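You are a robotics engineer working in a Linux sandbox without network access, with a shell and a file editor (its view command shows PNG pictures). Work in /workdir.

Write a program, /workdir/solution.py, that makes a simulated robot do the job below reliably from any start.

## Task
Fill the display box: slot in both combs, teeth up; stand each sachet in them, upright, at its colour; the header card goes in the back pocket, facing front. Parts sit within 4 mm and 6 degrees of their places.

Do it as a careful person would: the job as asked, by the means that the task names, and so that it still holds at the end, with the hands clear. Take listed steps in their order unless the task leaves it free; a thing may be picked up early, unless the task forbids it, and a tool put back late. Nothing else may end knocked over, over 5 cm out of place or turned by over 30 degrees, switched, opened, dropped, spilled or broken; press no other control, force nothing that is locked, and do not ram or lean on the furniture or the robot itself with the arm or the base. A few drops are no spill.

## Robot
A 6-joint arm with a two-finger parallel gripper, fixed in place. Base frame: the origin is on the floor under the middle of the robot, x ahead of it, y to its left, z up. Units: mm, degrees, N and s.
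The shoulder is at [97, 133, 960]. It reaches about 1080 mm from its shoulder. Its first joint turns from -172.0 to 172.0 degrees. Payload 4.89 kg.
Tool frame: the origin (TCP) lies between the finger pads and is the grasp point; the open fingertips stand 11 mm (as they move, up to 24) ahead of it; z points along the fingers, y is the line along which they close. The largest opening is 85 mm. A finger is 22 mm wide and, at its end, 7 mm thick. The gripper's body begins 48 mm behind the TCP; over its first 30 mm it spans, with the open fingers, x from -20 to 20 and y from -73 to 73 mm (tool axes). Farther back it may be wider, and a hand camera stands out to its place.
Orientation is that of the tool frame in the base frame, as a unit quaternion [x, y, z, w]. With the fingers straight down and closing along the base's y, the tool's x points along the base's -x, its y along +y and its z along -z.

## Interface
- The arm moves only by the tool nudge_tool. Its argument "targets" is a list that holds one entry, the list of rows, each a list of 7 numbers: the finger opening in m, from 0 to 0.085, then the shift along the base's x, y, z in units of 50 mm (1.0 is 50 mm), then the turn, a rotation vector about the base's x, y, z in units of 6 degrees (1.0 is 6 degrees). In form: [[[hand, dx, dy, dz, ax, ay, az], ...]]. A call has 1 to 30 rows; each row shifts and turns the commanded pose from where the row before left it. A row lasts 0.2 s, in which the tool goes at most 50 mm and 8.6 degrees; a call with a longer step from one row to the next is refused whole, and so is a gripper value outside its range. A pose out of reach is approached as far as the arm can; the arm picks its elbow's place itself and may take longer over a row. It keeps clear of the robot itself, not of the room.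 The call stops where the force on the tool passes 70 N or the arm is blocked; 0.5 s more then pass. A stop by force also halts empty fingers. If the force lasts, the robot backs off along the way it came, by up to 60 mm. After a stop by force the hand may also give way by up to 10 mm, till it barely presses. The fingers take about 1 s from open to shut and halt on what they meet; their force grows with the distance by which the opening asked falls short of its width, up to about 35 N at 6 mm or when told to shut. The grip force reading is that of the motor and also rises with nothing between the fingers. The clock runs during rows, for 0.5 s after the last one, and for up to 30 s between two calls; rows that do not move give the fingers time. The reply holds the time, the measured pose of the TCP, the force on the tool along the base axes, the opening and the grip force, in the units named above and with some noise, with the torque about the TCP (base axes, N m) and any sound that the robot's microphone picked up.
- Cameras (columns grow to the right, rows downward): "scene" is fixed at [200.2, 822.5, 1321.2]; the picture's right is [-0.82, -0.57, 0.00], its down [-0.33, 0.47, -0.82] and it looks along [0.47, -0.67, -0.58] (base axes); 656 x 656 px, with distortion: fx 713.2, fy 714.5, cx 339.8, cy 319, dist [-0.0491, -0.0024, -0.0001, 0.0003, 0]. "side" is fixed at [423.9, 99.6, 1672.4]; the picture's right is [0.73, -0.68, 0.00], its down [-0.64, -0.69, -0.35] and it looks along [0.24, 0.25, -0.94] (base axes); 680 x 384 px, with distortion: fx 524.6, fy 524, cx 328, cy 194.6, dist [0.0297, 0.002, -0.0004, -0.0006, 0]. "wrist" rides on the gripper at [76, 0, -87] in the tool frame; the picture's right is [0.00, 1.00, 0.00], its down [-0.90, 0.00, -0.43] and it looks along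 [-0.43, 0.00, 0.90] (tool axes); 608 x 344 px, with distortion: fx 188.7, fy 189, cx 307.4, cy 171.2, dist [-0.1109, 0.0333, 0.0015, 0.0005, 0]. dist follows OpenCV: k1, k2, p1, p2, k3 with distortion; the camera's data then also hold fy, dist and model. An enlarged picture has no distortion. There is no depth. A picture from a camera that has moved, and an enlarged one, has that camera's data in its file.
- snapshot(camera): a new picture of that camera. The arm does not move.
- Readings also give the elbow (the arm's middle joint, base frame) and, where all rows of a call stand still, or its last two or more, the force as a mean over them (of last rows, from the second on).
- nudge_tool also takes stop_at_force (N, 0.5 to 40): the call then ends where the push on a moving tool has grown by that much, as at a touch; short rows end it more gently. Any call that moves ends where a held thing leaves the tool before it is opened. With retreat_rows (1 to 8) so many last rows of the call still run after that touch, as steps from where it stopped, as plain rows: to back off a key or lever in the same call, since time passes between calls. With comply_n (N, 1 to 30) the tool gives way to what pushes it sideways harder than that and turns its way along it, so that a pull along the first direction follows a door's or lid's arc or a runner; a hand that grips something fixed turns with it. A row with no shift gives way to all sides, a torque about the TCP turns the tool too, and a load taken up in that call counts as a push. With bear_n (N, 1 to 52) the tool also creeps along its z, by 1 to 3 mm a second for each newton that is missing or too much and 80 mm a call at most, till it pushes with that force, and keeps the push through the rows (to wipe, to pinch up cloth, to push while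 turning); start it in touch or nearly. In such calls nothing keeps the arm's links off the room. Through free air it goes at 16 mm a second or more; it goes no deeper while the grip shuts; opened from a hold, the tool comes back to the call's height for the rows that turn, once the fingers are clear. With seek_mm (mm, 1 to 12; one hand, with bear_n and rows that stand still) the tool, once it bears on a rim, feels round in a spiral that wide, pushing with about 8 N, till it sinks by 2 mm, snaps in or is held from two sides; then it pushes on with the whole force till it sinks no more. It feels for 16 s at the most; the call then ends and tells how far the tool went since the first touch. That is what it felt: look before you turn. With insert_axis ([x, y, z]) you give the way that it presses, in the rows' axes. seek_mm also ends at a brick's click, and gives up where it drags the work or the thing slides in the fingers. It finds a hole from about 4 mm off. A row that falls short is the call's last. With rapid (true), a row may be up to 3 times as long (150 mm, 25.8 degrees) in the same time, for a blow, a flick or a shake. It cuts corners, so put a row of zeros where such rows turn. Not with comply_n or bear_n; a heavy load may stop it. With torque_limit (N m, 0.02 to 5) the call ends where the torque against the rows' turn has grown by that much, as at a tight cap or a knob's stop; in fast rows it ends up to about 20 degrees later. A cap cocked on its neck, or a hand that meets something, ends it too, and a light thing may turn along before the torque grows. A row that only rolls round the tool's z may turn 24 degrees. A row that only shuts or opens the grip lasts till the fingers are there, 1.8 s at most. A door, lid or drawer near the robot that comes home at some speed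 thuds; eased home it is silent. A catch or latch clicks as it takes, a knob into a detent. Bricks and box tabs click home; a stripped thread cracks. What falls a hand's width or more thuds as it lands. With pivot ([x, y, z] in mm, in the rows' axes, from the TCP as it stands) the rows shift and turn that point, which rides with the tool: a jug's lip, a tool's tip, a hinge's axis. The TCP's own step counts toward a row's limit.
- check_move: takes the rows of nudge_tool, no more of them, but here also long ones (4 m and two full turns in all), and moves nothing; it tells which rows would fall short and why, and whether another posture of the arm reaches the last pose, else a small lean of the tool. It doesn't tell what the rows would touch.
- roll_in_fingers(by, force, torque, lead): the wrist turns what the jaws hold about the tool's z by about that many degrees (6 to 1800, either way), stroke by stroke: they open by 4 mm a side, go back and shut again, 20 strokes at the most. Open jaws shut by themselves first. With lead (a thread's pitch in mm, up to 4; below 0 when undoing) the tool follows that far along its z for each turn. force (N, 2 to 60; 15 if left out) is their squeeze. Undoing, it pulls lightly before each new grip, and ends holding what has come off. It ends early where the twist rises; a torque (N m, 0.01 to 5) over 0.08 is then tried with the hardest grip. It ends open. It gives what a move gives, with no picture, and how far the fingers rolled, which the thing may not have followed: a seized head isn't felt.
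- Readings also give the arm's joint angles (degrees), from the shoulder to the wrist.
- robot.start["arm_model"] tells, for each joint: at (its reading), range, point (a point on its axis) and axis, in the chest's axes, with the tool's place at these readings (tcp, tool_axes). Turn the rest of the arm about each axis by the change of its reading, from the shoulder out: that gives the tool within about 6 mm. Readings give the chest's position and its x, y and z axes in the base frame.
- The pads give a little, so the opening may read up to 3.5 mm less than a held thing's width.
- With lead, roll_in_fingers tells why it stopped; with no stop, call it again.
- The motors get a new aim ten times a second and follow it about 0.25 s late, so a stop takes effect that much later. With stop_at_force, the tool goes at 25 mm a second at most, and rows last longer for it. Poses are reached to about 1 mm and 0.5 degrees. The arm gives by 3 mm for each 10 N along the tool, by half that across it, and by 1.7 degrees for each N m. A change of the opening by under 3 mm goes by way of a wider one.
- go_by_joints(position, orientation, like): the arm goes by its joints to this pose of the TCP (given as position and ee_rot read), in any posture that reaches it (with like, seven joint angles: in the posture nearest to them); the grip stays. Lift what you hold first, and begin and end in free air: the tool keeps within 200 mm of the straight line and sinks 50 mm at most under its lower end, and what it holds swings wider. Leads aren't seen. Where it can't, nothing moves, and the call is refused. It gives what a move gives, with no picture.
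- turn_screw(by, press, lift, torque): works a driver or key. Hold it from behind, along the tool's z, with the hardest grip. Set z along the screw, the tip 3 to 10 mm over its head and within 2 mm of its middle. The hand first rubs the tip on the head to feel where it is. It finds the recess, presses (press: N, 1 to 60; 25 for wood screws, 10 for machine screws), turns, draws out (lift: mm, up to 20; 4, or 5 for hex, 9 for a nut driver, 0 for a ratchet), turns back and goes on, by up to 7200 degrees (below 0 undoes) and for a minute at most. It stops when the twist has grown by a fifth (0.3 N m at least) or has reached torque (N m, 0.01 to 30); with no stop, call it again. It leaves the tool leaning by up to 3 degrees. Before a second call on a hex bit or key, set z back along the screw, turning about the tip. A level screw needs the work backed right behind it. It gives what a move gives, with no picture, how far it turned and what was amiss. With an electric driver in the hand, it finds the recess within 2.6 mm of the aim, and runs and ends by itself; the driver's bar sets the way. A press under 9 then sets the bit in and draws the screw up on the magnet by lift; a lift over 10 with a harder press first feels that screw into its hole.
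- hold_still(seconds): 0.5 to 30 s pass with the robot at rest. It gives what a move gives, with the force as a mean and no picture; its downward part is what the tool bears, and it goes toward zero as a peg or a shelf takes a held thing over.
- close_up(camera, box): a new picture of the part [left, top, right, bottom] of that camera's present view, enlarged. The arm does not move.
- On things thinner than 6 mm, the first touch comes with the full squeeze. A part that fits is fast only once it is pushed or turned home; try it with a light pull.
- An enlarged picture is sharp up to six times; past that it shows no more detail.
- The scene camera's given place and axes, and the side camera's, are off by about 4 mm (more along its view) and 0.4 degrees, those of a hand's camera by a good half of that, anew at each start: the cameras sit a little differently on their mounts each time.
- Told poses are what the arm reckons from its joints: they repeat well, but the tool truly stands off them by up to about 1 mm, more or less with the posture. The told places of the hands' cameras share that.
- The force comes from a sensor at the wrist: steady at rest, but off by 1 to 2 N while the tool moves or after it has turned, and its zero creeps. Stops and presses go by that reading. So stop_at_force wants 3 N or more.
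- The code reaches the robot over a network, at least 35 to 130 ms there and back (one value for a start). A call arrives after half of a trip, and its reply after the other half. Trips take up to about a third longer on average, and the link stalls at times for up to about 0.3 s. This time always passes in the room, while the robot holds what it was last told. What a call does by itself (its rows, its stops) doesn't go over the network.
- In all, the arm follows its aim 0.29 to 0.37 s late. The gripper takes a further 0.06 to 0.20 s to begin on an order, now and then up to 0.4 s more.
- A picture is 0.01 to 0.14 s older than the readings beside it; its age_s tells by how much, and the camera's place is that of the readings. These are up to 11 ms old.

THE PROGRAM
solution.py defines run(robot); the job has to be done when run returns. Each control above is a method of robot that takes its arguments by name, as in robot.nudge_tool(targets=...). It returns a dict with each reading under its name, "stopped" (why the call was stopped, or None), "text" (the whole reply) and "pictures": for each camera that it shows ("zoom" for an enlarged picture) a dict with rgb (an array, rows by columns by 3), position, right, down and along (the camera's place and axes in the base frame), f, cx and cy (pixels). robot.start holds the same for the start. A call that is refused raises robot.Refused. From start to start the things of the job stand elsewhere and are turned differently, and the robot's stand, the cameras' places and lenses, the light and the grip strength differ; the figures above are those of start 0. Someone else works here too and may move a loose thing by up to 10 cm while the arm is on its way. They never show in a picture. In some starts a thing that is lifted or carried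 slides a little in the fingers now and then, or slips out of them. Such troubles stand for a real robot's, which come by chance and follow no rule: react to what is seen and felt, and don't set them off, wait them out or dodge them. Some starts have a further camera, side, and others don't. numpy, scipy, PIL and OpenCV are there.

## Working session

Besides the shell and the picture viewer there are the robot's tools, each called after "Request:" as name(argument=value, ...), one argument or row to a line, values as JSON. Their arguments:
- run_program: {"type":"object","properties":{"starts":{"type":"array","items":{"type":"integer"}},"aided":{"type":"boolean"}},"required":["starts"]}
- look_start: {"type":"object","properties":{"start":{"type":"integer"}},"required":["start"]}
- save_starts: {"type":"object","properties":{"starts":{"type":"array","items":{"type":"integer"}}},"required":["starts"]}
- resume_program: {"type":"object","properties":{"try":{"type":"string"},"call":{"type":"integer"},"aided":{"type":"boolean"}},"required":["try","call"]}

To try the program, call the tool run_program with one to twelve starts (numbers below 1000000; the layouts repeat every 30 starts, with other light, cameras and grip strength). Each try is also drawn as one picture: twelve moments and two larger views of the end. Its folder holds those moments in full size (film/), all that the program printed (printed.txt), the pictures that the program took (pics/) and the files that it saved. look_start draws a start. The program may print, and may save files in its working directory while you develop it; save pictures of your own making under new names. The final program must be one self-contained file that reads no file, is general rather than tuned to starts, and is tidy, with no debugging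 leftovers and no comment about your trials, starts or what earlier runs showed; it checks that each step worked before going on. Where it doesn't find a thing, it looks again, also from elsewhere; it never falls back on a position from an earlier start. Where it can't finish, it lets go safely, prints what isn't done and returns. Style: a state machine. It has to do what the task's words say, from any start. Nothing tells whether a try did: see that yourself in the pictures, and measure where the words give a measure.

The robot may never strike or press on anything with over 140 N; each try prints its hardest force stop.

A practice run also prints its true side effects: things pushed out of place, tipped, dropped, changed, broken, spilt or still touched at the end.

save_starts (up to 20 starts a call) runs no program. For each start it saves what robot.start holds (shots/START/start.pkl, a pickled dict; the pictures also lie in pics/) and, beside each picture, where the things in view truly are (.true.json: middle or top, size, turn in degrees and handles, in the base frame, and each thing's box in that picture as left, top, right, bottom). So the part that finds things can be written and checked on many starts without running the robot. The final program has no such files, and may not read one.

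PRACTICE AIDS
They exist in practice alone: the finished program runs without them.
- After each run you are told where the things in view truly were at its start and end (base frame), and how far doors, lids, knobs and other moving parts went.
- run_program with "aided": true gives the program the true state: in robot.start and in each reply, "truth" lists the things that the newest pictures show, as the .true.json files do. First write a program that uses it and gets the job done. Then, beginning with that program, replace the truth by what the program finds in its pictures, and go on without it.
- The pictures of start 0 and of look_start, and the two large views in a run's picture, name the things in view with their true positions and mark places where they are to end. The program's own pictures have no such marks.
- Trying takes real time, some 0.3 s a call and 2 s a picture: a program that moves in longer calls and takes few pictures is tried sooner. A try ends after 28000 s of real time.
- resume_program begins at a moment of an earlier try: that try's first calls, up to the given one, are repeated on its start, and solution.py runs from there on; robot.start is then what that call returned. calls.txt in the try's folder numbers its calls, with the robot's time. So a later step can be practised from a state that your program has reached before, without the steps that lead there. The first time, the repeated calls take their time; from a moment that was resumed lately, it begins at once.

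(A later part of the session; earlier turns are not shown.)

```bash
cd /workdir/dev; cat monitor.py x_drop.py x_card.py x_quick.py devlib.py rep.py t30.py t31.py t35.py t10.py sub.py finals.py probe.py; ls /workdir /workdir/tries 2>/dev/null | head -80
```

```text
# ================================================================ development monitor
import pickle as _pk, time as _time, traceback as _tb
_LOG = open("log.txt", "w"); _SHOTS = []; _TRUTH = [None]; _STATE = ["start"]
np.set_printoptions(precision=1, suppress=True, linewidth=200)
def _log(*a): print(*a, file=_LOG, flush=True)
_print = print
def print(*a, **k):
    if "file" in k: _print(*a, **k)
    else: _log("PRINT", *a)
_NAMES = {"comb": "card comb", "green sachet": "mint sachet", "yellow sachet": "chamomile sachet", "red sachet": "hibiscus sachet"}
def _true(body):
    c = transform(body.pose, body.shape.size * (0, 0, .5))
    T = [t for t in (_TRUTH[0] or []) if t["name"] == _NAMES.get(body.name.split(" in ")[0].replace("back ", "").replace("front ", ""), body.name) and "yaw" in t]
    if not T: return ""
    t = min(T, key=lambda t: norm(t["centre"] - c))
    return "err %s yaw %.1f tilt %s/%.1f" % ((c - t["centre"]) @ pose(rz=heading(body.pose))[:3, :3], wrapped(heading(body.pose) - t["yaw"], 180 if body.shape in (COMB, SACHET) else 360), t["tilt"], lean_of(body.pose))
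class _Robot:
    def __init__(s, r): s.r = r; s.start = r.start; s.Refused = r.Refused; s.n = 0; s.last = r.start; _TRUTH[0] = r.start.get("truth"); s.seen = {}
    def __getattr__(s, name):
        def call(**k):
            out = getattr(s.r, name)(**k); s.n += 1
            if out.get("truth"): _TRUTH[0] = out["truth"]
            if name == "nudge_tool":
                s.last = out; rows = np.array(k["targets"][0])
                extra = [l for l in out["text"].split("\n") if l.split(":")[0] not in ("time_s", "position", "ee_rot", "contact_force", "torque", "gripper_width", "finger_force", "joint angles", "elbow", "chest position", "chest axes", "joints allow a turn about the tool's z of", "mean force")]
                _log("    #%d t%.0f n%d d%s -> %s F%s T%s w%.1f q7 %.0f %s" % (s.n, out["time_s"], len(rows), rows[:, 1:4].sum(0) * 50, out["position"], out["contact_force"], out["torque"], out["gripper_width"], out["joint angles"][-1], " | ".join(e[:110] for e in extra)))
            if out.get("pictures"):
                for cam, pic in out["pictures"].items():
                    pic = dict(pic); pic["jpg"] = cv2.imencode(".jpg", pic.pop("rgb"), [cv2.IMWRITE_JPEG_QUALITY, 96, cv2.IMWRITE_JPEG_SAMPLING_FACTOR, cv2.IMWRITE_JPEG_SAMPLING_FACTOR_444])[1]
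                    _SHOTS.append(dict(tag=_STATE[0], cam=k.get("camera"), pic=pic, p=s.last["position"], q=s.last["ee_rot"], w=s.last["gripper_width"], t=s.last["time_s"], truth=out.get("truth"), call=s.n, mount=_JOB[0].arm.mount.copy(),
                                       bodies=[(b.name.split(" in ")[0].replace("back ", "").replace("front ", ""), b.colour, b.pose.copy(), "arm" if b.holder is _JOB[0].arm else "box" if b.holder else None) for b in _JOB[0].bodies]))
                    _log("    #%d shot %d f %.0f" % (s.n, len(_SHOTS) - 1, pic["f"]))
            return out
        return call
_JOB = [None]
_fit = fit_edges
def fit_edges(body, views, others, searches, spread):
    p0 = body.pose.copy(); a = _fit(body, views, others, searches, spread)
    _log("  fit %s v%d agree %.2f colour %.2f moved %s %s" % (body.name.split(" in ")[0].replace("back ", "").replace("front ", ""), len(views), a, colour_match(body, views, others), twist(inverse(p0) @ body.pose), _true(body)))
    return a
_choose = choose_grip
def choose_grip(*a):
    r = _choose(*a); _log("  grip", r and (r[0][:3, 3], Rotation.from_matrix((r[0] @ DOWN)[:3, :3]).as_euler("ZYX", degrees=True), r[1])); return r
def _wrap(name):
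    f = getattr(Job, name)
    def g(self):
        _STATE[0] = name + (" " + self.part.name if self.part else "")
        _log("STATE", _STATE[0], "|", self.place and self.place.name, "cpu %.0f" % _time.process_time())
        r = f(self)
        if name == "calibrate_camera": _log("  mount", np.round(self.arm.mount, 2).tolist())
        return r
    g.__name__ = name; setattr(Job, name, g)
for _n in "STATES".split(): _wrap(_n)
_move = Arm.move
def _mv(self, *targets, **k):
    r = _move(self, *targets, **k)
    if targets and not r: _log("      miss", twist(inverse(targets[-1]) @ self.pose)[:3], np.round(twist(inverse(targets[-1]) @ self.pose)[3:], 2).tolist())
    return r
Arm.move = _mv
def _judge(job):
    if not _TRUTH[0] or not job.box: return
    T = {}
    for cam in ("scene", "wrist"):
        for t in job.robot.snapshot(camera=cam)["truth"]: T[t["name"], tuple(np.round(t["centre"]))] = t
    b = [t for t in T.values() if t["name"] == "display box"][0]
    B = pose(*b["centre"][:2], 720, rz=b["yaw"]); worst = [0, 0]; bad = []
    for p in job.places:
        name = _NAMES.get(p.name.split(" in ")[0].replace("back ", "").replace("front ", ""), p.name)
        c = transform(B @ p.local, p.shape.size * (0, 0, .5)); ts = [t for t in T.values() if t["name"] == name]
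        if not ts: bad.append(p.name + " unseen"); continue
        t = min(ts, key=lambda t: norm(t["centre"] - c)); e = (t["centre"] - c) @ (B @ p.local)[:3, :3]
        yaw = wrapped(t.get("yaw", 0) - heading(B @ p.local), 360 if p.shape is CARD else 180)
        _log("  final", p.name, e, "tilt", t["tilt"], "yaw %.1f" % yaw)
        worst = np.maximum(worst, [norm(e), np.hypot(t["tilt"], yaw)])
        if norm(e) > 4 or np.hypot(t["tilt"], yaw) > 6: bad.append("%s %s %s/%.0f" % (p.name, e, t["tilt"], yaw))
    _log("TRUE", "BAD" if bad else "ok", worst, bad)
def run(robot):
    _JOB[0] = Job(_Robot(robot))
    try: _JOB[0].run(); _judge(_JOB[0])
    except Exception: _log(_tb.format_exc()); _print(_tb.format_exc()[-600:])
    finally: _pk.dump(dict(shots=_SHOTS), open("shots.pkl", "wb"))

# ---- experiment: let sachets fall on their way
DROP_AT = (0, 2, 4, 6, 8)
_dropped, _carries, _armed = set(), [0], [None]
_carry0 = Job.carry
def _carry(self):
    if self.part.shape is SACHET and self.place not in _dropped:
        _dropped.add(self.place); _carries[0] += 1
        if _carries[0] - 1 in DROP_AT:
            _armed[0] = np.random.default_rng(int(abs(self.box.pose[0, 3]) * 1000) + _carries[0]).uniform(0.0, 0.85)
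    return _carry0(self)
_carry.__name__ = "carry"; Job.carry = _carry
_get0 = _Robot.__getattr__
def _get(s, name):
    call = _get0(s, name)
    def wrapped_call(**k):
        if name == "nudge_tool" and _armed[0] is not None:
            rows = np.array(k["targets"][0]); at = int(_armed[0] * len(rows)); _armed[0] = None
            rows[at:, 0] = 0.010; _log("PRINT dropped at row", at, "of", len(rows))
            call(targets=[rows[:at + 3].tolist()])
            out = dict(call(targets=[[[0.0] + [0.0] * 6] * 3])); out["stopped"] = "the held thing left the tool"
            seen = {}
            for cam in ("scene", "wrist"):
                for t in s.r.snapshot(camera=cam)["truth"]:
                    if t["name"].endswith(" sachet") and (t.get("tilt", 9) > 6 or min(abs(t["centre"][2] - 764), abs(t["centre"][2] - 776)) > 1): seen[tuple(t["centre"])] = t
            for t in seen.values(): _log("FALLEN", {k: v for k, v in t.items() if k != "box"})
            return out
        return call(**k)
    return wrapped_call
_Robot.__getattr__ = _get

# ---- experiment: the card alone, with a hidden slide
_places_in = places_in
def places_in(box): return _places_in(box)[-1:]
_lift0 = Job.lift
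def _lift(self):
    inj = 10 + int(self.box.pose[0, 3] * 7) % 15; _log("PRINT injected", inj)
    self.arm.set_fingers(9.0); self.arm.move(shifted(self.arm.aim, inj * self.part.pose[:3, 2]), step=10); self.arm.set_fingers(0.0)
    self.handling.origin = self.part.pose
    return _lift0(self)
_lift.__name__ = "lift"; Job.lift = _lift

MAX_ATTEMPTS = 2
_places_in = places_in
def places_in(box): return _places_in(box)[:-1]
import pickle, glob, sys, time, os
D=os.path.dirname(os.path.abspath(__file__))
for f in sorted(glob.glob(D+'/p[0-9]_*.py')): exec(compile(open(f).read(), f, 'exec'))
np.set_printoptions(precision=2, suppress=True, linewidth=170)
def tile(ims, n):
    h=max(i.shape[0] for i in ims)+4; w=max(i.shape[1] for i in ims)+4
    o=np.zeros(((len(ims)+n-1)//n*h,n*w,3),np.uint8)
    for k,i in enumerate(ims): o[k//n*h:k//n*h+i.shape[0],k%n*w:k%n*w+i.shape[1]]=i
    return o
def save(ims, n, name='a'): cv2.imwrite('/workdir/pics/%s.jpg'%name, tile(ims,n), [cv2.IMWRITE_JPEG_QUALITY,90])
def tool_of(s):
    T=pose(*s['p']); T[:3,:3]=Rotation.from_quat(s['q']).as_matrix(); return T
def view_of(s, mount):
    if s.get('cam','wrist')!='wrist': return View(s['pic'])
    return View(s['pic'], mount, Body('hand', hand_shape(s.get('w',85)), tool_of(s)))
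def draw(view, bodies, others=(), sc=1.5, text='', gamma=0.7):
    im=(255*(view.rgb[...,::-1]/255)**gamma).astype(np.uint8); im=cv2.resize(im,None,fx=sc,fy=sc,interpolation=cv2.INTER_CUBIC)
    for t in [t for b in bodies for t in traces_of(b,[view],[*bodies,*others])]:
        o,s=t.nearest_edges(1.5)
        for p,oo,ss in zip(t.pixels,o,s):
            cv2.circle(im,tuple(np.round(((p+0.5)*sc-0.5)*8).astype(int)),8,(255,255,0) if abs(oo)<1 and ss>0.35 else (255,0,255),-1,cv2.LINE_AA,3)
    cv2.putText(im,text,(5,18),0,0.55,(0,255,255),1,cv2.LINE_AA)
    return im
def bodies_of(truth):
    out=[]
    for t in truth:
        n=t['name']
        if 'yaw' not in t: continue
        sh={'display box':BOX,'card comb':COMB,'header card':CARD}.get(n); yaw=t['yaw']; col=None
        if n.endswith(' sachet'): sh=SACHET; col={'mint':'green','chamomile':'yellow','hibiscus':'red'}[n.split()[0]]
        if sh is None: continue
        z=720 if n.endswith(('rack','box')) else t['centre'][2]-sh.size[2]/2
        out.append(Body(n,sh,pose(*t['centre'][:2],z,0,0,yaw),col))
    return out
def load(run):
    S=pickle.load(open('/workdir/runs/%s/shots.pkl'%run,'rb'))['shots']
    for s in S:
        if 'jpg' in s['pic']: s['pic']['rgb']=cv2.imdecode(s['pic']['jpg'],1)
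    return S
def believed(s):
    out=[]
    for n,c,p,h in s['bodies']:
        sh={'display box':BOX,'comb':COMB,'header card':CARD}.get(n,SACHET); b=Body(n,sh,p.copy(),c); b.h=h; out.append(b)
    return out
NAMES={"comb": "card comb", "green sachet": "mint sachet", "yellow sachet": "chamomile sachet", "red sachet": "hibiscus sachet"}
def true_of(b,truth):
    c=transform(b.pose,b.shape.size*(0,0,.5)); T=[t for t in truth if t['name']==NAMES.get(b.name,b.name) and 'yaw' in t]
    if not T: return np.full(3,np.nan),np.nan,np.nan
    t=min(T,key=lambda t:norm(t['centre']-c))
    return (c-t['centre'])@pose(rz=heading(b.pose))[:3,:3], wrapped(heading(b.pose)-t['yaw'],180), t['tilt']
LAST=[0]; _fe=fit_edges
def fit_edges(*a): LAST[0]=_fe(*a); return LAST[0]
def runs(n): return sorted((r[14:] for r in glob.glob('/workdir/runs/%s_start*'%n)),key=lambda r:int(r.split('start')[1]))
import sys,re,glob
for run in sorted(glob.glob('/workdir/runs/%s_start*'%sys.argv[1]),key=lambda r:int(r.split('start')[1])):
    L=open(run+'/log.txt').read().split('\n')
    t=[l for l in L if l.startswith('    #') and ' t' in l[:14]][-1].split()[1]
    print(run[14:],t,[l for l in L if l.startswith('STATE')][-1].split('cpu')[1],[l.strip() for l in L if 'mount' in l][:1])
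    st=''
    for i,l in enumerate(L):
        if l.startswith('STATE'): st=l[6:].split('cpu')[0]
        if l.startswith(('PRINT','Traceback','TRUE')) and 'is filled' not in l: print('   ',i+1,st,'::',l[:170])
from devlib import *
S=load(sys.argv[1]); ims=[]
for i in map(int,sys.argv[2:]):
    s=S[i]; v=view_of(s,s['mount']); ims.append(draw(v,believed(s),sc=1.0,text='%d %s'%(i,s['tag']),gamma=1.0))
save(ims,2)
from devlib import *
import json
run=sys.argv[1]; ims=[]
for i in sys.argv[2:]:
    im=cv2.imread('/workdir/runs/%s/pics/%03d_zoom.png'%(run,int(i))); j=json.load(open('/workdir/runs/%s/pics/%03d_zoom.json'%(run,int(i))))
    cv2.putText(im,'%s %s'%(i,j['position']),(5,18),0,0.55,(0,255,255),1,cv2.LINE_AA); ims.append(im)
save(ims,2 if len(ims)<7 else 3)
from devlib import *
ims=[]
for run in runs('024'):
    S=load(run); E=[s for s in S if s['tag'].startswith('edge')]; line=[]
    for k,s in enumerate(E):
        if k%2==0: continue
        v=view_of(s,s['mount']); b=[b for b in believed(s) if b.h=='arm'][0]; g=b.pose.copy(); b.pose=g@pose(z=-11)
        a=fit_edges(b,[v],[],[(0,1.5,14,0,0,0.8)],(0,0.7,15,0.1,0,0.5))
        line.append('%s: %5.1f (%.2f)'%(s['tag'].split()[1],-twist(inverse(g)@b.pose)[2],a))
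        if k in (1,11) and len(ims)<12: ims.append(draw(v,[b],sc=0.8,text=run+' '+s['tag']))
    print(run,' '.join(line),'f',int(v.f))
save(ims,4)
from devlib import *
import json
for s in range(30):
    th={}
    for f in glob.glob(f'../shots/{s}/pics/*.true.json'):
        for t in json.load(open(f))['things']: th[(t['name'],tuple(t['centre']))]=t
    Bs=bodies_of(th.values()); box=[b for b in Bs if b.shape is BOX][0]; box.colour=COLOURS
    free=[b for b in Bs if b is not box]; out=[]; t=time.time()
    for pl in places_in(box):
        c=[p for p in free if pl.suits(p)]
        if not c: out.append('none'); continue
        p=min(c,key=lambda p:norm(p.pose[:3,3]-box.pose[:3,3])); free.remove(p)
        r=choose_grip(p,box.pose@pl.local,Bs)
        if r is None: out.append('FAIL'); continue
        g,turn=r; k=KINDS[p.shape]; T=box.pose@pl.local@pose(rz=turn)
        pk=picking(upright(p),g,k); pc=placing(T,g,p.shape)
        e=Rotation.from_matrix((g@DOWN)[:3,:3]).as_euler('ZYX',degrees=True)
        l=[lean_of(x@inverse(g)) for x in (pk[0],pc[-1])]
        out.append('%.0f/%.0f/%.0f'%(g[0,3],-e[1],tilt_and_yaw(pc[-1])[2])+(' L%.1f %.1f'%tuple(l) if max(l)>.1 else ''))
        p.pose=T
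    print(s,'%.1fs'%(time.time()-t),' '.join(out))
def sub(f,a,b):
    s=open(f).read(); assert s.count(a)==1,(f,a,s.count(a)); open(f,'w').write(s.replace(a,b))
def between(f,a,b,new):
    s=open(f).read(); assert s.count(a)==1,(f,a,s.count(a)); i=s.index(a); j=s.index(b,i); open(f,'w').write(s[:i]+new+s[j:])
import re,glob,sys,numpy as np
rows=[]
for a in sys.argv[1:]:
  for f in glob.glob('/workdir/runs/%s_*/log.txt'%a):
    for l in open(f):
        m=re.match(r'  final (.*) \[(.*)\] tilt (\S+) yaw (\S+)',l)
        if m: rows.append((f[14:-8],m.group(1),np.array(m.group(2).split(),float),float(m.group(3)),float(m.group(4))))
for kind in ('comb','sachet','card'):
    R=[r for r in rows if kind in r[1] and np.linalg.norm(r[2])<12]
    E=np.array([r[2] for r in R]); T=np.array([r[3] for r in R])
    print(kind,len(R),'mean',E.mean(0).round(2),'sd',E.std(0).round(2),'max',np.abs(E).max(0),'tilt hist',np.bincount(T.astype(int)))
    for r in sorted(R,key=lambda r:-np.linalg.norm(r[2]))[:(8 if kind=='sachet' else 3)]: print('    ',r[0],r[1],r[2],round(np.linalg.norm(r[2]),1),r[3],r[4])
import numpy as np
def run(robot):
    s=robot.start
    print({k:s[k] for k in ("position","ee_rot","gripper_width","contact_force","stopped") if k in s})
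    seen=set()
    for cam in ("scene","wrist"):
        for t in robot.snapshot(camera=cam)["truth"]:
            if t["name"] in ("header card","display box") and t["name"] not in seen:
                seen.add(t["name"]); print({k:v for k,v in t.items() if k not in ("box","handles")})
/workdir:
dev
dev_v1
dev_v2
dev_v3
dev_v4
dev_v5
ls_truth.py
montage.py
pics
runs
shots
solution.py
start0
```

```bash
cd /workdir/runs; ls | sed 's/_start.*//' | uniq -c | tr '\n' ' '; echo; grep -l "PRINT" 0{1,2}*/log.txt | wc -l; grep -E "^PRINT" 0{1,2}*/log.txt | grep -v -E "is filled|^02[3-6]" | cut -c1-170 | head -90
```

```text
      1 002       1 004       1 005       1 006       1 007       8 008       1 009       4 010       4 011      12 012      12 013      12 014      12 015       2 016      12 017      12 018      10 019       2 020       1 021       1 022       1 023       8 024       8 025       8 026 
104
010_start13/log.txt:PRINT calibrate_camera: the arm fell short of its aim
010_start13/log.txt:PRINT calibrate_camera: the arm fell short of its aim
010_start13/log.txt:PRINT calibrate_camera: the arm fell short of its aim
010_start13/log.txt:PRINT calibrate_camera: the arm fell short of its aim
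010_start13/log.txt:PRINT calibrate_camera: the arm fell short of its aim
010_start13/log.txt:PRINT calibrate_camera: the arm fell short of its aim
010_start13/log.txt:PRINT calibrate_camera: the arm fell short of its aim
010_start13/log.txt:PRINT calibrate_camera: the arm fell short of its aim
010_start13/log.txt:PRINT calibrate_camera: the arm fell short of its aim
010_start13/log.txt:PRINT calibrate_camera: the arm fell short of its aim
010_start13/log.txt:PRINT calibrate_camera: the arm fell short of its aim
010_start13/log.txt:PRINT calibrate_camera: the arm fell short of its aim
010_start13/log.txt:PRINT calibrate_camera: the arm fell short of its aim
010_start13/log.txt:PRINT calibrate_camera: the arm fell short of its aim
010_start13/log.txt:PRINT calibrate_camera: the arm fell short of its aim
010_start13/log.txt:PRINT calibrate_camera: the arm fell short of its aim
010_start13/log.txt:PRINT calibrate_camera: the arm fell short of its aim
010_start13/log.txt:PRINT calibrate_camera: the arm fell short of its aim
010_start13/log.txt:PRINT calibrate_camera: the arm fell short of its aim
010_start13/log.txt:PRINT calibrate_camera: the arm fell short of its aim
010_start13/log.txt:PRINT calibrate_camera: the arm fell short of its aim
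010_start13/log.txt:PRINT calibrate_camera: the arm fell short of its aim
010_start13/log.txt:PRINT calibrate_camera: the arm fell short of its aim
010_start13/log.txt:PRINT calibrate_camera: the arm fell short of its aim
010_start13/log.txt:PRINT calibrate_camera: the arm fell short of its aim
010_start13/log.txt:PRINT calibrate_camera: the arm fell short of its aim
010_start13/log.txt:PRINT Not done: the box was not found
011_start0/log.txt:PRINT insert: the box is not where it was
011_start0/log.txt:PRINT insert: the box is not where it was
011_start0/log.txt:PRINT insert: the box is not where it was
011_start0/log.txt:PRINT insert: the box is not where it was
011_start0/log.txt:PRINT insert: the box is not where it was
011_start0/log.txt:PRINT Not done: yellow sachet in slot 6, header card
011_start13/log.txt:PRINT insert: the red sachet met something over the box
011_start13/log.txt:PRINT insert: the red sachet met something over the box
011_start13/log.txt:PRINT insert: the red sachet met something over the box
011_start13/log.txt:PRINT insert: the red sachet met something over the box
011_start13/log.txt:PRINT insert: the red sachet met something over the box
011_start13/log.txt:PRINT approach: the header card is not where it was
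011_start13/log.txt:PRINT carry: the box has moved
011_start13/log.txt:PRINT the header card caught on the way in
011_start13/log.txt:PRINT the header card caught on the way in
011_start13/log.txt:PRINT Not done: red sachet in slot 9, header card
011_start16/log.txt:PRINT the header card caught on the way in
011_start16/log.txt:PRINT the header card caught on the way in
011_start16/log.txt:PRINT the header card caught on the way in
011_start16/log.txt:PRINT insert: the box is not where it was
011_start16/log.txt:PRINT the header card caught on the way in
011_start16/log.txt:PRINT the header card caught on the way in
011_start16/log.txt:PRINT the header card caught on the way in
011_start16/log.txt:PRINT grasp: the header card is not between the fingers
011_start16/log.txt:PRINT recover: stopped in row 3: the held thing left the tool; the commanded pose is now the measured one
011_start16/log.txt:PRINT Not done: back comb, front comb, yellow sachet in slot 6
011_start5/log.txt:PRINT the header card caught on the way in
011_start5/log.txt:PRINT the header card caught on the way in
011_start5/log.txt:PRINT the header card caught on the way in
011_start5/log.txt:PRINT the header card caught on the way in
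011_start5/log.txt:PRINT the header card caught on the way in
011_start5/log.txt:PRINT the header card caught on the way in
011_start5/log.txt:PRINT the header card caught on the way in
011_start5/log.txt:PRINT the header card caught on the way in
011_start5/log.txt:PRINT the header card caught on the way in
011_start5/log.txt:PRINT the header card caught on the way in
011_start5/log.txt:PRINT the header card caught on the way in
011_start5/log.txt:PRINT the header card caught on the way in
011_start5/log.txt:PRINT the header card caught on the way in
011_start5/log.txt:PRINT the header card caught on the way in
011_start5/log.txt:PRINT the header card caught on the way in
011_start5/log.txt:PRINT the header card caught on the way in
011_start5/log.txt:PRINT the header card caught on the way in
011_start5/log.txt:PRINT the header card caught on the way in
011_start5/log.txt:PRINT the header card caught on the way in
011_start5/log.txt:PRINT the header card caught on the way in
011_start5/log.txt:PRINT the header card caught on the way in
011_start5/log.txt:PRINT the header card caught on the way in
011_start5/log.txt:PRINT the header card caught on the way in
011_start5/log.txt:PRINT the header card caught on the way in
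011_start5/log.txt:PRINT the header card caught on the way in
011_start5/log.txt:PRINT the header card caught on the way in
011_start5/log.txt:PRINT the header card caught on the way in
011_start5/log.txt:PRINT the header card caught on the way in
011_start5/log.txt:PRINT the header card caught on the way in
011_start5/log.txt:PRINT the header card caught on the way in
011_start5/log.txt:PRINT Not done: back comb, front comb, header card
012_start10/log.txt:PRINT the red sachet caught on the way in
012_start10/log.txt:PRINT the red sachet caught on the way in
012_start10/log.txt:PRINT the red sachet caught on the way in
012_start10/log.txt:PRINT the red sachet caught on the way in
012_start10/log.txt:PRINT the red sachet caught on the way in
012_start10/log.txt:PRINT the red sachet caught on the way in
```

```bash
cd /workdir/runs; grep -h -E "^FALLEN" 026*/log.txt | sort -u | cut -c1-220 | head -60; ls 026_start123 | head; cat 026_start123/printed.txt | head -20
```

```text
FALLEN {'name': 'chamomile sachet', 'centre': [620.0, 419.0, 756.0], 'size': [115.0, 5.0, 80.0], 'yaw': 43.0, 'tilt': 27, 'foot_top_z': [720.0, 793.0]}
FALLEN {'name': 'chamomile sachet', 'centre': [620.0, 420.0, 756.0], 'size': [115.0, 5.0, 80.0], 'yaw': 43.0, 'tilt': 27, 'foot_top_z': [720.0, 793.0]}
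FALLEN {'name': 'chamomile sachet', 'centre': [696.0, 412.0, 753.0], 'size': [115.0, 5.0, 80.0], 'yaw': 49.0, 'tilt': 37, 'foot_top_z': [719.0, 787.0]}
FALLEN {'name': 'chamomile sachet', 'centre': [745.0, 454.0, 801.0], 'size': [115.0, 5.0, 80.0], 'yaw': 47.0, 'tilt': 31, 'foot_top_z': [765.0, 836.0]}
FALLEN {'name': 'chamomile sachet', 'centre': [749.0, 449.0, 805.0], 'size': [115.0, 5.0, 80.0], 'yaw': 47.0, 'tilt': 15, 'foot_top_z': [766.0, 845.0]}
FALLEN {'name': 'chamomile sachet', 'centre': [762.0, 373.0, 803.0], 'size': [115.0, 5.0, 80.0], 'yaw': 48.0, 'tilt': 23, 'foot_top_z': [759.0, 846.0]}
FALLEN {'name': 'chamomile sachet', 'centre': [766.0, 423.0, 802.0], 'size': [115.0, 5.0, 80.0], 'yaw': 45.0, 'tilt': 22, 'foot_top_z': [764.0, 841.0]}
FALLEN {'name': 'chamomile sachet', 'centre': [768.0, 420.0, 806.0], 'size': [115.0, 5.0, 80.0], 'yaw': 45.0, 'tilt': 9, 'foot_top_z': [766.0, 846.0]}
FALLEN {'name': 'chamomile sachet', 'centre': [770.0, 386.0, 799.0], 'size': [115.0, 5.0, 80.0], 'yaw': 51.0, 'tilt': 29, 'foot_top_z': [745.0, 852.0]}
FALLEN {'name': 'chamomile sachet', 'centre': [787.0, 523.0, 754.0], 'size': [115.0, 5.0, 80.0], 'yaw': 134.0, 'tilt': 91, 'foot_top_z': [718.0, 790.0]}
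FALLEN {'name': 'chamomile sachet', 'centre': [787.0, 523.0, 755.0], 'size': [115.0, 5.0, 80.0], 'yaw': 134.0, 'tilt': 91, 'foot_top_z': [718.0, 791.0]}
FALLEN {'name': 'chamomile sachet', 'centre': [853.0, 380.0, 819.0], 'size': [115.0, 5.0, 80.0], 'yaw': 47.0, 'tilt': 90, 'foot_top_z': [816.0, 821.0]}
FALLEN {'name': 'chamomile sachet', 'centre': [936.0, 200.0, 785.0], 'size': [115.0, 5.0, 80.0], 'yaw': 56.0, 'tilt': 25, 'foot_top_z': [748.0, 822.0]}
FALLEN {'name': 'hibiscus sachet', 'centre': [611.0, 397.0, 770.0], 'size': [115.0, 5.0, 80.0], 'yaw': 43.0, 'tilt': 55, 'foot_top_z': [745.0, 795.0]}
FALLEN {'name': 'hibiscus sachet', 'centre': [666.0, 453.0, 806.0], 'size': [115.0, 5.0, 80.0], 'yaw': 47.0, 'tilt': 9, 'foot_top_z': [766.0, 846.0]}
FALLEN {'name': 'hibiscus sachet', 'centre': [668.0, 407.0, 744.0], 'size': [115.0, 5.0, 80.0], 'yaw': 21.0, 'tilt': 100, 'foot_top_z': [734.0, 754.0]}
FALLEN {'name': 'hibiscus sachet', 'centre': [688.0, 377.0, 774.0], 'size': [115.0, 5.0, 80.0], 'yaw': 46.0, 'tilt': 90, 'foot_top_z': [770.0, 777.0]}
FALLEN {'name': 'hibiscus sachet', 'centre': [690.0, 371.0, 798.0], 'size': [115.0, 5.0, 80.0], 'yaw': 41.0, 'tilt': 49, 'foot_top_z': [770.0, 827.0]}
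FALLEN {'name': 'hibiscus sachet', 'centre': [729.0, 329.0, 794.0], 'size': [115.0, 5.0, 80.0], 'yaw': 44.0, 'tilt': 39, 'foot_top_z': [757.0, 831.0]}
FALLEN {'name': 'hibiscus sachet', 'centre': [734.0, 358.0, 786.0], 'size': [115.0, 5.0, 80.0], 'yaw': -15.0, 'tilt': 90, 'foot_top_z': [735.0, 837.0]}
FALLEN {'name': 'hibiscus sachet', 'centre': [740.0, 322.0, 795.0], 'size': [115.0, 5.0, 80.0], 'yaw': 46.0, 'tilt': 47, 'foot_top_z': [765.0, 824.0]}
FALLEN {'name': 'hibiscus sachet', 'centre': [740.0, 407.0, 829.0], 'size': [115.0, 5.0, 80.0], 'yaw': 44.0, 'tilt': 57, 'foot_top_z': [805.0, 854.0]}
FALLEN {'name': 'hibiscus sachet', 'centre': [757.0, 305.0, 806.0], 'size': [115.0, 5.0, 80.0], 'yaw': 43.0, 'tilt': 6, 'foot_top_z': [766.0, 846.0]}
FALLEN {'name': 'hibiscus sachet', 'centre': [771.0, 234.0, 761.0], 'size': [115.0, 5.0, 80.0], 'yaw': 29.0, 'tilt': 71, 'foot_top_z': [740.0, 782.0]}
FALLEN {'name': 'hibiscus sachet', 'centre': [771.0, 234.0, 761.0], 'size': [115.0, 5.0, 80.0], 'yaw': 29.0, 'tilt': 71, 'foot_top_z': [740.0, 783.0]}
FALLEN {'name': 'hibiscus sachet', 'centre': [775.0, 365.0, 797.0], 'size': [115.0, 5.0, 80.0], 'yaw': 51.0, 'tilt': 29, 'foot_top_z': [740.0, 853.0]}
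FALLEN {'name': 'hibiscus sachet', 'centre': [794.0, 397.0, 802.0], 'size': [115.0, 5.0, 80.0], 'yaw': 47.0, 'tilt': 21, 'foot_top_z': [763.0, 842.0]}
FALLEN {'name': 'mint sachet', 'centre': [470.0, 567.0, 785.0], 'size': [115.0, 5.0, 80.0], 'yaw': 39.0, 'tilt': 25, 'foot_top_z': [747.0, 822.0]}
FALLEN {'name': 'mint sachet', 'centre': [470.0, 568.0, 785.0], 'size': [115.0, 5.0, 80.0], 'yaw': 39.0, 'tilt': 24, 'foot_top_z': [748.0, 823.0]}
FALLEN {'name': 'mint sachet', 'centre': [639.0, 258.0, 739.0], 'size': [115.0, 5.0, 80.0], 'yaw': 105.0, 'tilt': 90, 'foot_top_z': [736.0, 741.0]}
FALLEN {'name': 'mint sachet', 'centre': [669.0, 372.0, 769.0], 'size': [115.0, 5.0, 80.0], 'yaw': 44.0, 'tilt': 90, 'foot_top_z': [765.0, 772.0]}
FALLEN {'name': 'mint sachet', 'centre': [673.0, 367.0, 769.0], 'size': [115.0, 5.0, 80.0], 'yaw': 45.0, 'tilt': 90, 'foot_top_z': [765.0, 772.0]}
FALLEN {'name': 'mint sachet', 'centre': [674.0, 366.0, 769.0], 'size': [115.0, 5.0, 80.0], 'yaw': 45.0, 'tilt': 90, 'foot_top_z': [765.0, 772.0]}
FALLEN {'name': 'mint sachet', 'centre': [675.0, 366.0, 769.0], 'size': [115.0, 5.0, 80.0], 'yaw': 45.0, 'tilt': 90, 'foot_top_z': [765.0, 772.0]}
FALLEN {'name': 'mint sachet', 'centre': [706.0, 433.0, 786.0], 'size': [115.0, 5.0, 80.0], 'yaw': 45.0, 'tilt': 17, 'foot_top_z': [731.0, 842.0]}
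FALLEN {'name': 'mint sachet', 'centre': [727.0, 407.0, 787.0], 'size': [115.0, 5.0, 80.0], 'yaw': 49.0, 'tilt': 18, 'foot_top_z': [732.0, 843.0]}
FALLEN {'name': 'mint sachet', 'centre': [727.0, 408.0, 787.0], 'size': [115.0, 5.0, 80.0], 'yaw': 49.0, 'tilt': 18, 'foot_top_z': [731.0, 843.0]}
FALLEN {'name': 'mint sachet', 'centre': [771.0, 478.0, 775.0], 'size': [115.0, 5.0, 80.0], 'yaw': 132.0, 'tilt': 90, 'foot_top_z': [719.0, 831.0]}
FALLEN {'name': 'mint sachet', 'centre': [774.0, 482.0, 776.0], 'size': [115.0, 5.0, 80.0], 'yaw': 133.0, 'tilt': 90, 'foot_top_z': [719.0, 832.0]}
FALLEN {'name': 'mint sachet', 'centre': [783.0, 217.0, 738.0], 'size': [115.0, 5.0, 80.0], 'yaw': 45.0, 'tilt': 116, 'foot_top_z': [718.0, 758.0]}
FALLEN {'name': 'mint sachet', 'centre': [783.0, 217.0, 738.0], 'size': [115.0, 5.0, 80.0], 'yaw': 45.0, 'tilt': 116, 'foot_top_z': [718.0, 759.0]}
FALLEN {'name': 'mint sachet', 'centre': [786.0, 306.0, 739.0], 'size': [115.0, 5.0, 80.0], 'yaw': 94.0, 'tilt': 90, 'foot_top_z': [736.0, 741.0]}
FALLEN {'name': 'mint sachet', 'centre': [798.0, 402.0, 797.0], 'size': [115.0, 5.0, 80.0], 'yaw': 39.0, 'tilt': 17, 'foot_top_z': [750.0, 845.0]}
FALLEN {'name': 'mint sachet', 'centre': [836.0, 375.0, 789.0], 'size': [115.0, 5.0, 80.0], 'yaw': 46.0, 'tilt': 18, 'foot_top_z': [733.0, 844.0]}
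FALLEN {'name': 'mint sachet', 'centre': [836.0, 377.0, 788.0], 'size': [115.0, 5.0, 80.0], 'yaw': 45.0, 'tilt': 18, 'foot_top_z': [733.0, 844.0]}
calls.txt
film
film.png
log.txt
pics
printed.txt
shots.pkl
solution.py
```

```bash
cd /workdir/runs; for f in 01[2-9]*/log.txt 02[0-2]*/log.txt; do awk -v f=$f '/^STATE/{st=$2" "$3" "$4} /^PRINT/ && /left the tool|not between|slid|does not sit/ {print f, st, "::", substr($0,7,70)}' $f; done | cut -c1-150
```

```text
012_start11/log.txt grasp red sachet :: grasp: the red sachet is not between the fingers
012_start8/log.txt grasp yellow sachet :: grasp: stopped in row 3: the held thing left the tool; the commanded p
013_start10/log.txt lift green sachet :: lift: the green sachet is not between the fingers
013_start10/log.txt recover green sachet :: recover: stopped in row 3: the held thing left the tool; the commanded
014_start1/log.txt check comb | :: check: the front comb does not sit right
014_start4/log.txt lift red sachet :: lift: stopped in row 3: the held thing left the tool; the commanded po
014_start43/log.txt carry comb | :: carry: stopped in row 3: the held thing left the tool; the commanded p
015_start1/log.txt lift yellow sachet :: lift: the yellow sachet is not between the fingers
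015_start73/log.txt lift comb | :: the comb slid in the fingers
016_start46/log.txt lift green sachet :: lift: the green sachet is not between the fingers
016_start46/log.txt lift green sachet :: lift: the green sachet is not between the fingers
017_start66/log.txt lift red sachet :: lift: the red sachet is not between the fingers
017_start68/log.txt lift green sachet :: lift: the green sachet is not between the fingers
017_start75/log.txt lift comb | :: lift: the comb is not between the fingers
017_start75/log.txt lift red sachet :: lift: the red sachet is not between the fingers
018_start66/log.txt carry green sachet :: carry: stopped in row 11: the held thing left the tool; the commanded 
018_start75/log.txt lift yellow sachet :: lift: the yellow sachet is not between the fingers
018_start84/log.txt insert comb | :: insert: the comb is not between the fingers
020_start101/log.txt lift green sachet :: the green sachet slid in the fingers
```

```bash
cd /workdir/runs; for r in 014_start43 018_start84 018_start66 017_start75; do echo == $r; grep -n -E "^PRINT|^TRUE" $r/log.txt | cut -c1-170 | head -8; n=$(grep -n -E "left the tool|not between" $r/log.txt | head -1 | cut -d: -f1); sed -n "$((n-7)),$((n))p" $r/log.txt | cut -c1-190; done; cat 019_start101/printed.txt | head -20
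```

```text
== 014_start43
127:PRINT the comb caught on the way in
174:PRINT carry: stopped in row 3: the held thing left the tool; the commanded pose is now the measured one
760:PRINT The display box is filled.
775:TRUE ok [2.9 5. ] []
    #52 t99 n4 d[ 0.  0. 30.] -> [755.0, 341.0, 798.2] F[-0.1, -0.1, -1.2] T[-0.01, -0.03, -0.02] w4.0 q7 -103 
      miss [ 0.4  0.2 -0. ] [0.02, -0.05, 0.24]
    #53 shot 19 f 192
  fit comb v1 agree 0.73 colour 0.80 moved [ 0.2 -0.8 11.  -0.   0.3  0. ] err [ 0.8 -0.8  1. ] yaw 0.2 tilt 0/0.1
    #54 t100 n2 d[-0.2  0.2 33.9] -> [755.0, 341.0, 832.2] F[0.0, -0.1, 0.2] T[0.02, 0.0, -0.02] w4.8 q7 -103 
      miss [ 0.6  0.1 -0.1] [0.06, -0.09, 0.26]
STATE carry comb | front comb cpu 21
    #55 t101 n6 d[145.7  19.1  11.3] -> [762.8, 341.8, 840.8] F[0.9, -0.5, -1.4] T[0.05, 0.11, -0.04] w0.0 q7 -104 stopped in row 3: the held thing left the tool; the commanded pose is now t
== 018_start84
129:PRINT insert: the comb is not between the fingers
737:PRINT The display box is filled.
752:TRUE ok [1.5 1. ] []
    #37 t76 n7 d[-0.6  0.6 -7. ] -> [806.8, 431.7, 801.0] F[-0.1, -0.3, -0.4] T[0.04, -0.03, -0.01] w3.9 q7 66 
      miss [-0.3 -0.1  1. ] [-0.07, 0.07, 0.08]
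    #38 t77 n3 d[-0.   0.1 -2.8] -> [806.5, 432.0, 798.6] F[-0.2, -0.3, 0.1] T[0.05, -0.03, 0.01] w3.9 q7 66 
      miss [ 0.1 -0.1  0.4] [-0.07, 0.07, 0.08]
    #39 shot 16 f 193
  fit comb v1 agree 0.70 colour 0.72 moved [-0.1 -0.1 11.1  0.  -0.2  0.1] err [-0.3 -0.5  1.1] yaw 0.4 tilt 0/0.1
    #40 t79 n12 d[  0.    0.  -33.9] -> [806.6, 432.0, 790.4] F[-0.1, 0.3, 0.2] T[-0.01, -0.01, -0.01] w0.0 q7 66 stopped in row 5: the force on the tool changed by as much as was asked; the
PRINT insert: the comb is not between the fingers
== 018_start66
209:PRINT carry: stopped in row 11: the held thing left the tool; the commanded pose is now the measured one
365:PRINT approach: no grip on the green sachet reaches its place
410:PRINT approach: no grip on the green sachet reaches its place
812:PRINT approach: no grip on the green sachet reaches its place
973:PRINT Not done: green sachet in slot 3
988:TRUE BAD [23.1  3. ] ['green sachet in slot 3 [-1.2 23.1  0. ] 0/0']
    #73 t122 n3 d[0. 0. 0.] -> [917.4, 166.7, 801.4] F[0.1, -0.2, -0.1] T[0.03, 0.0, -0.02] w5.2 q7 -39 
STATE lift green sachet | green sachet in slot 1 cpu 20
    #74 t124 n4 d[ 0.  0. 30.] -> [917.3, 166.6, 831.2] F[-0.6, -0.3, -0.4] T[0.03, -0.1, 0.0] w5.2 q7 -39 
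      miss [ 0.3 -0.2  0.1] [-0.05, 0.1, -0.1]
    #75 t125 n3 d[-0.   0.2 69.9] -> [917.4, 167.3, 900.7] F[-0.3, -0.5, -0.4] T[0.05, -0.06, 0.0] w5.2 q7 -39 
      miss [-0.1  0.1  0.5] [-0.06, 0.1, -0.18]
STATE carry green sachet | green sachet in slot 1 cpu 20
    #76 t128 n11 d[-195.   299.4   15.5] -> [739.2, 440.1, 915.9] F[-0.5, -1.0, 0.3] T[0.13, -0.06, -0.01] w0.0 q7 -21 heard: thud | stopped in row 11: the held thing left the tool; the comm
== 017_start75
149:PRINT lift: the comb is not between the fingers
461:PRINT approach: the yellow sachet is not where it was
624:PRINT lift: the red sachet is not between the fingers
872:PRINT The display box is filled.
887:TRUE ok [2. 5.] []
      miss [ 0.4 -0.3  0.2] [-0.25, -0.03, 0.1]
    #48 t93 n4 d[  0.1   0.  -39. ] -> [726.3, 244.9, 767.3] F[0.2, 0.5, 0.2] T[-0.06, 0.02, -0.01] w22.1 q7 48 
      miss [ 0.2 -0.3 -0. ] [-0.25, -0.03, 0.1]
    #49 t95 n3 d[0. 0. 0.] -> [726.4, 244.9, 767.2] F[0.2, -0.3, 0.1] T[0.04, 0.01, 0.0] w3.9 q7 48 
STATE lift comb | front comb cpu 22
    #50 t96 n4 d[ 0.  0. 30.] -> [726.5, 245.2, 797.5] F[0.1, 0.9, -1.0] T[-0.12, 0.03, -0.01] w0.0 q7 48 
      miss [ 0.1  0.2 -0.2] [0.15, 0.12, 0.05]
PRINT lift: the comb is not between the fingers
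approach: the yellow sachet is not where it was
approach: the yellow sachet is not where it was
approach: the yellow sachet is not where it was
approach: the yellow sachet is not where it was
approach: the yellow sachet is not where it was
approach: the yellow sachet is not where it was
the header card caught on the way in
the header card caught on the way in
the header card caught on the way in
the header card caught on the way in
insert: the header card met something over the box
insert: the header card met something over the box
insert: the header card met something over the box
insert: the header card met something over the box
the header card caught on the way in
the header card caught on the way in
put_back: the arm fell short of its aim
recover: the arm fell short of its aim
put_back: the arm fell short of its aim
recover: the arm fell short of its aim
```

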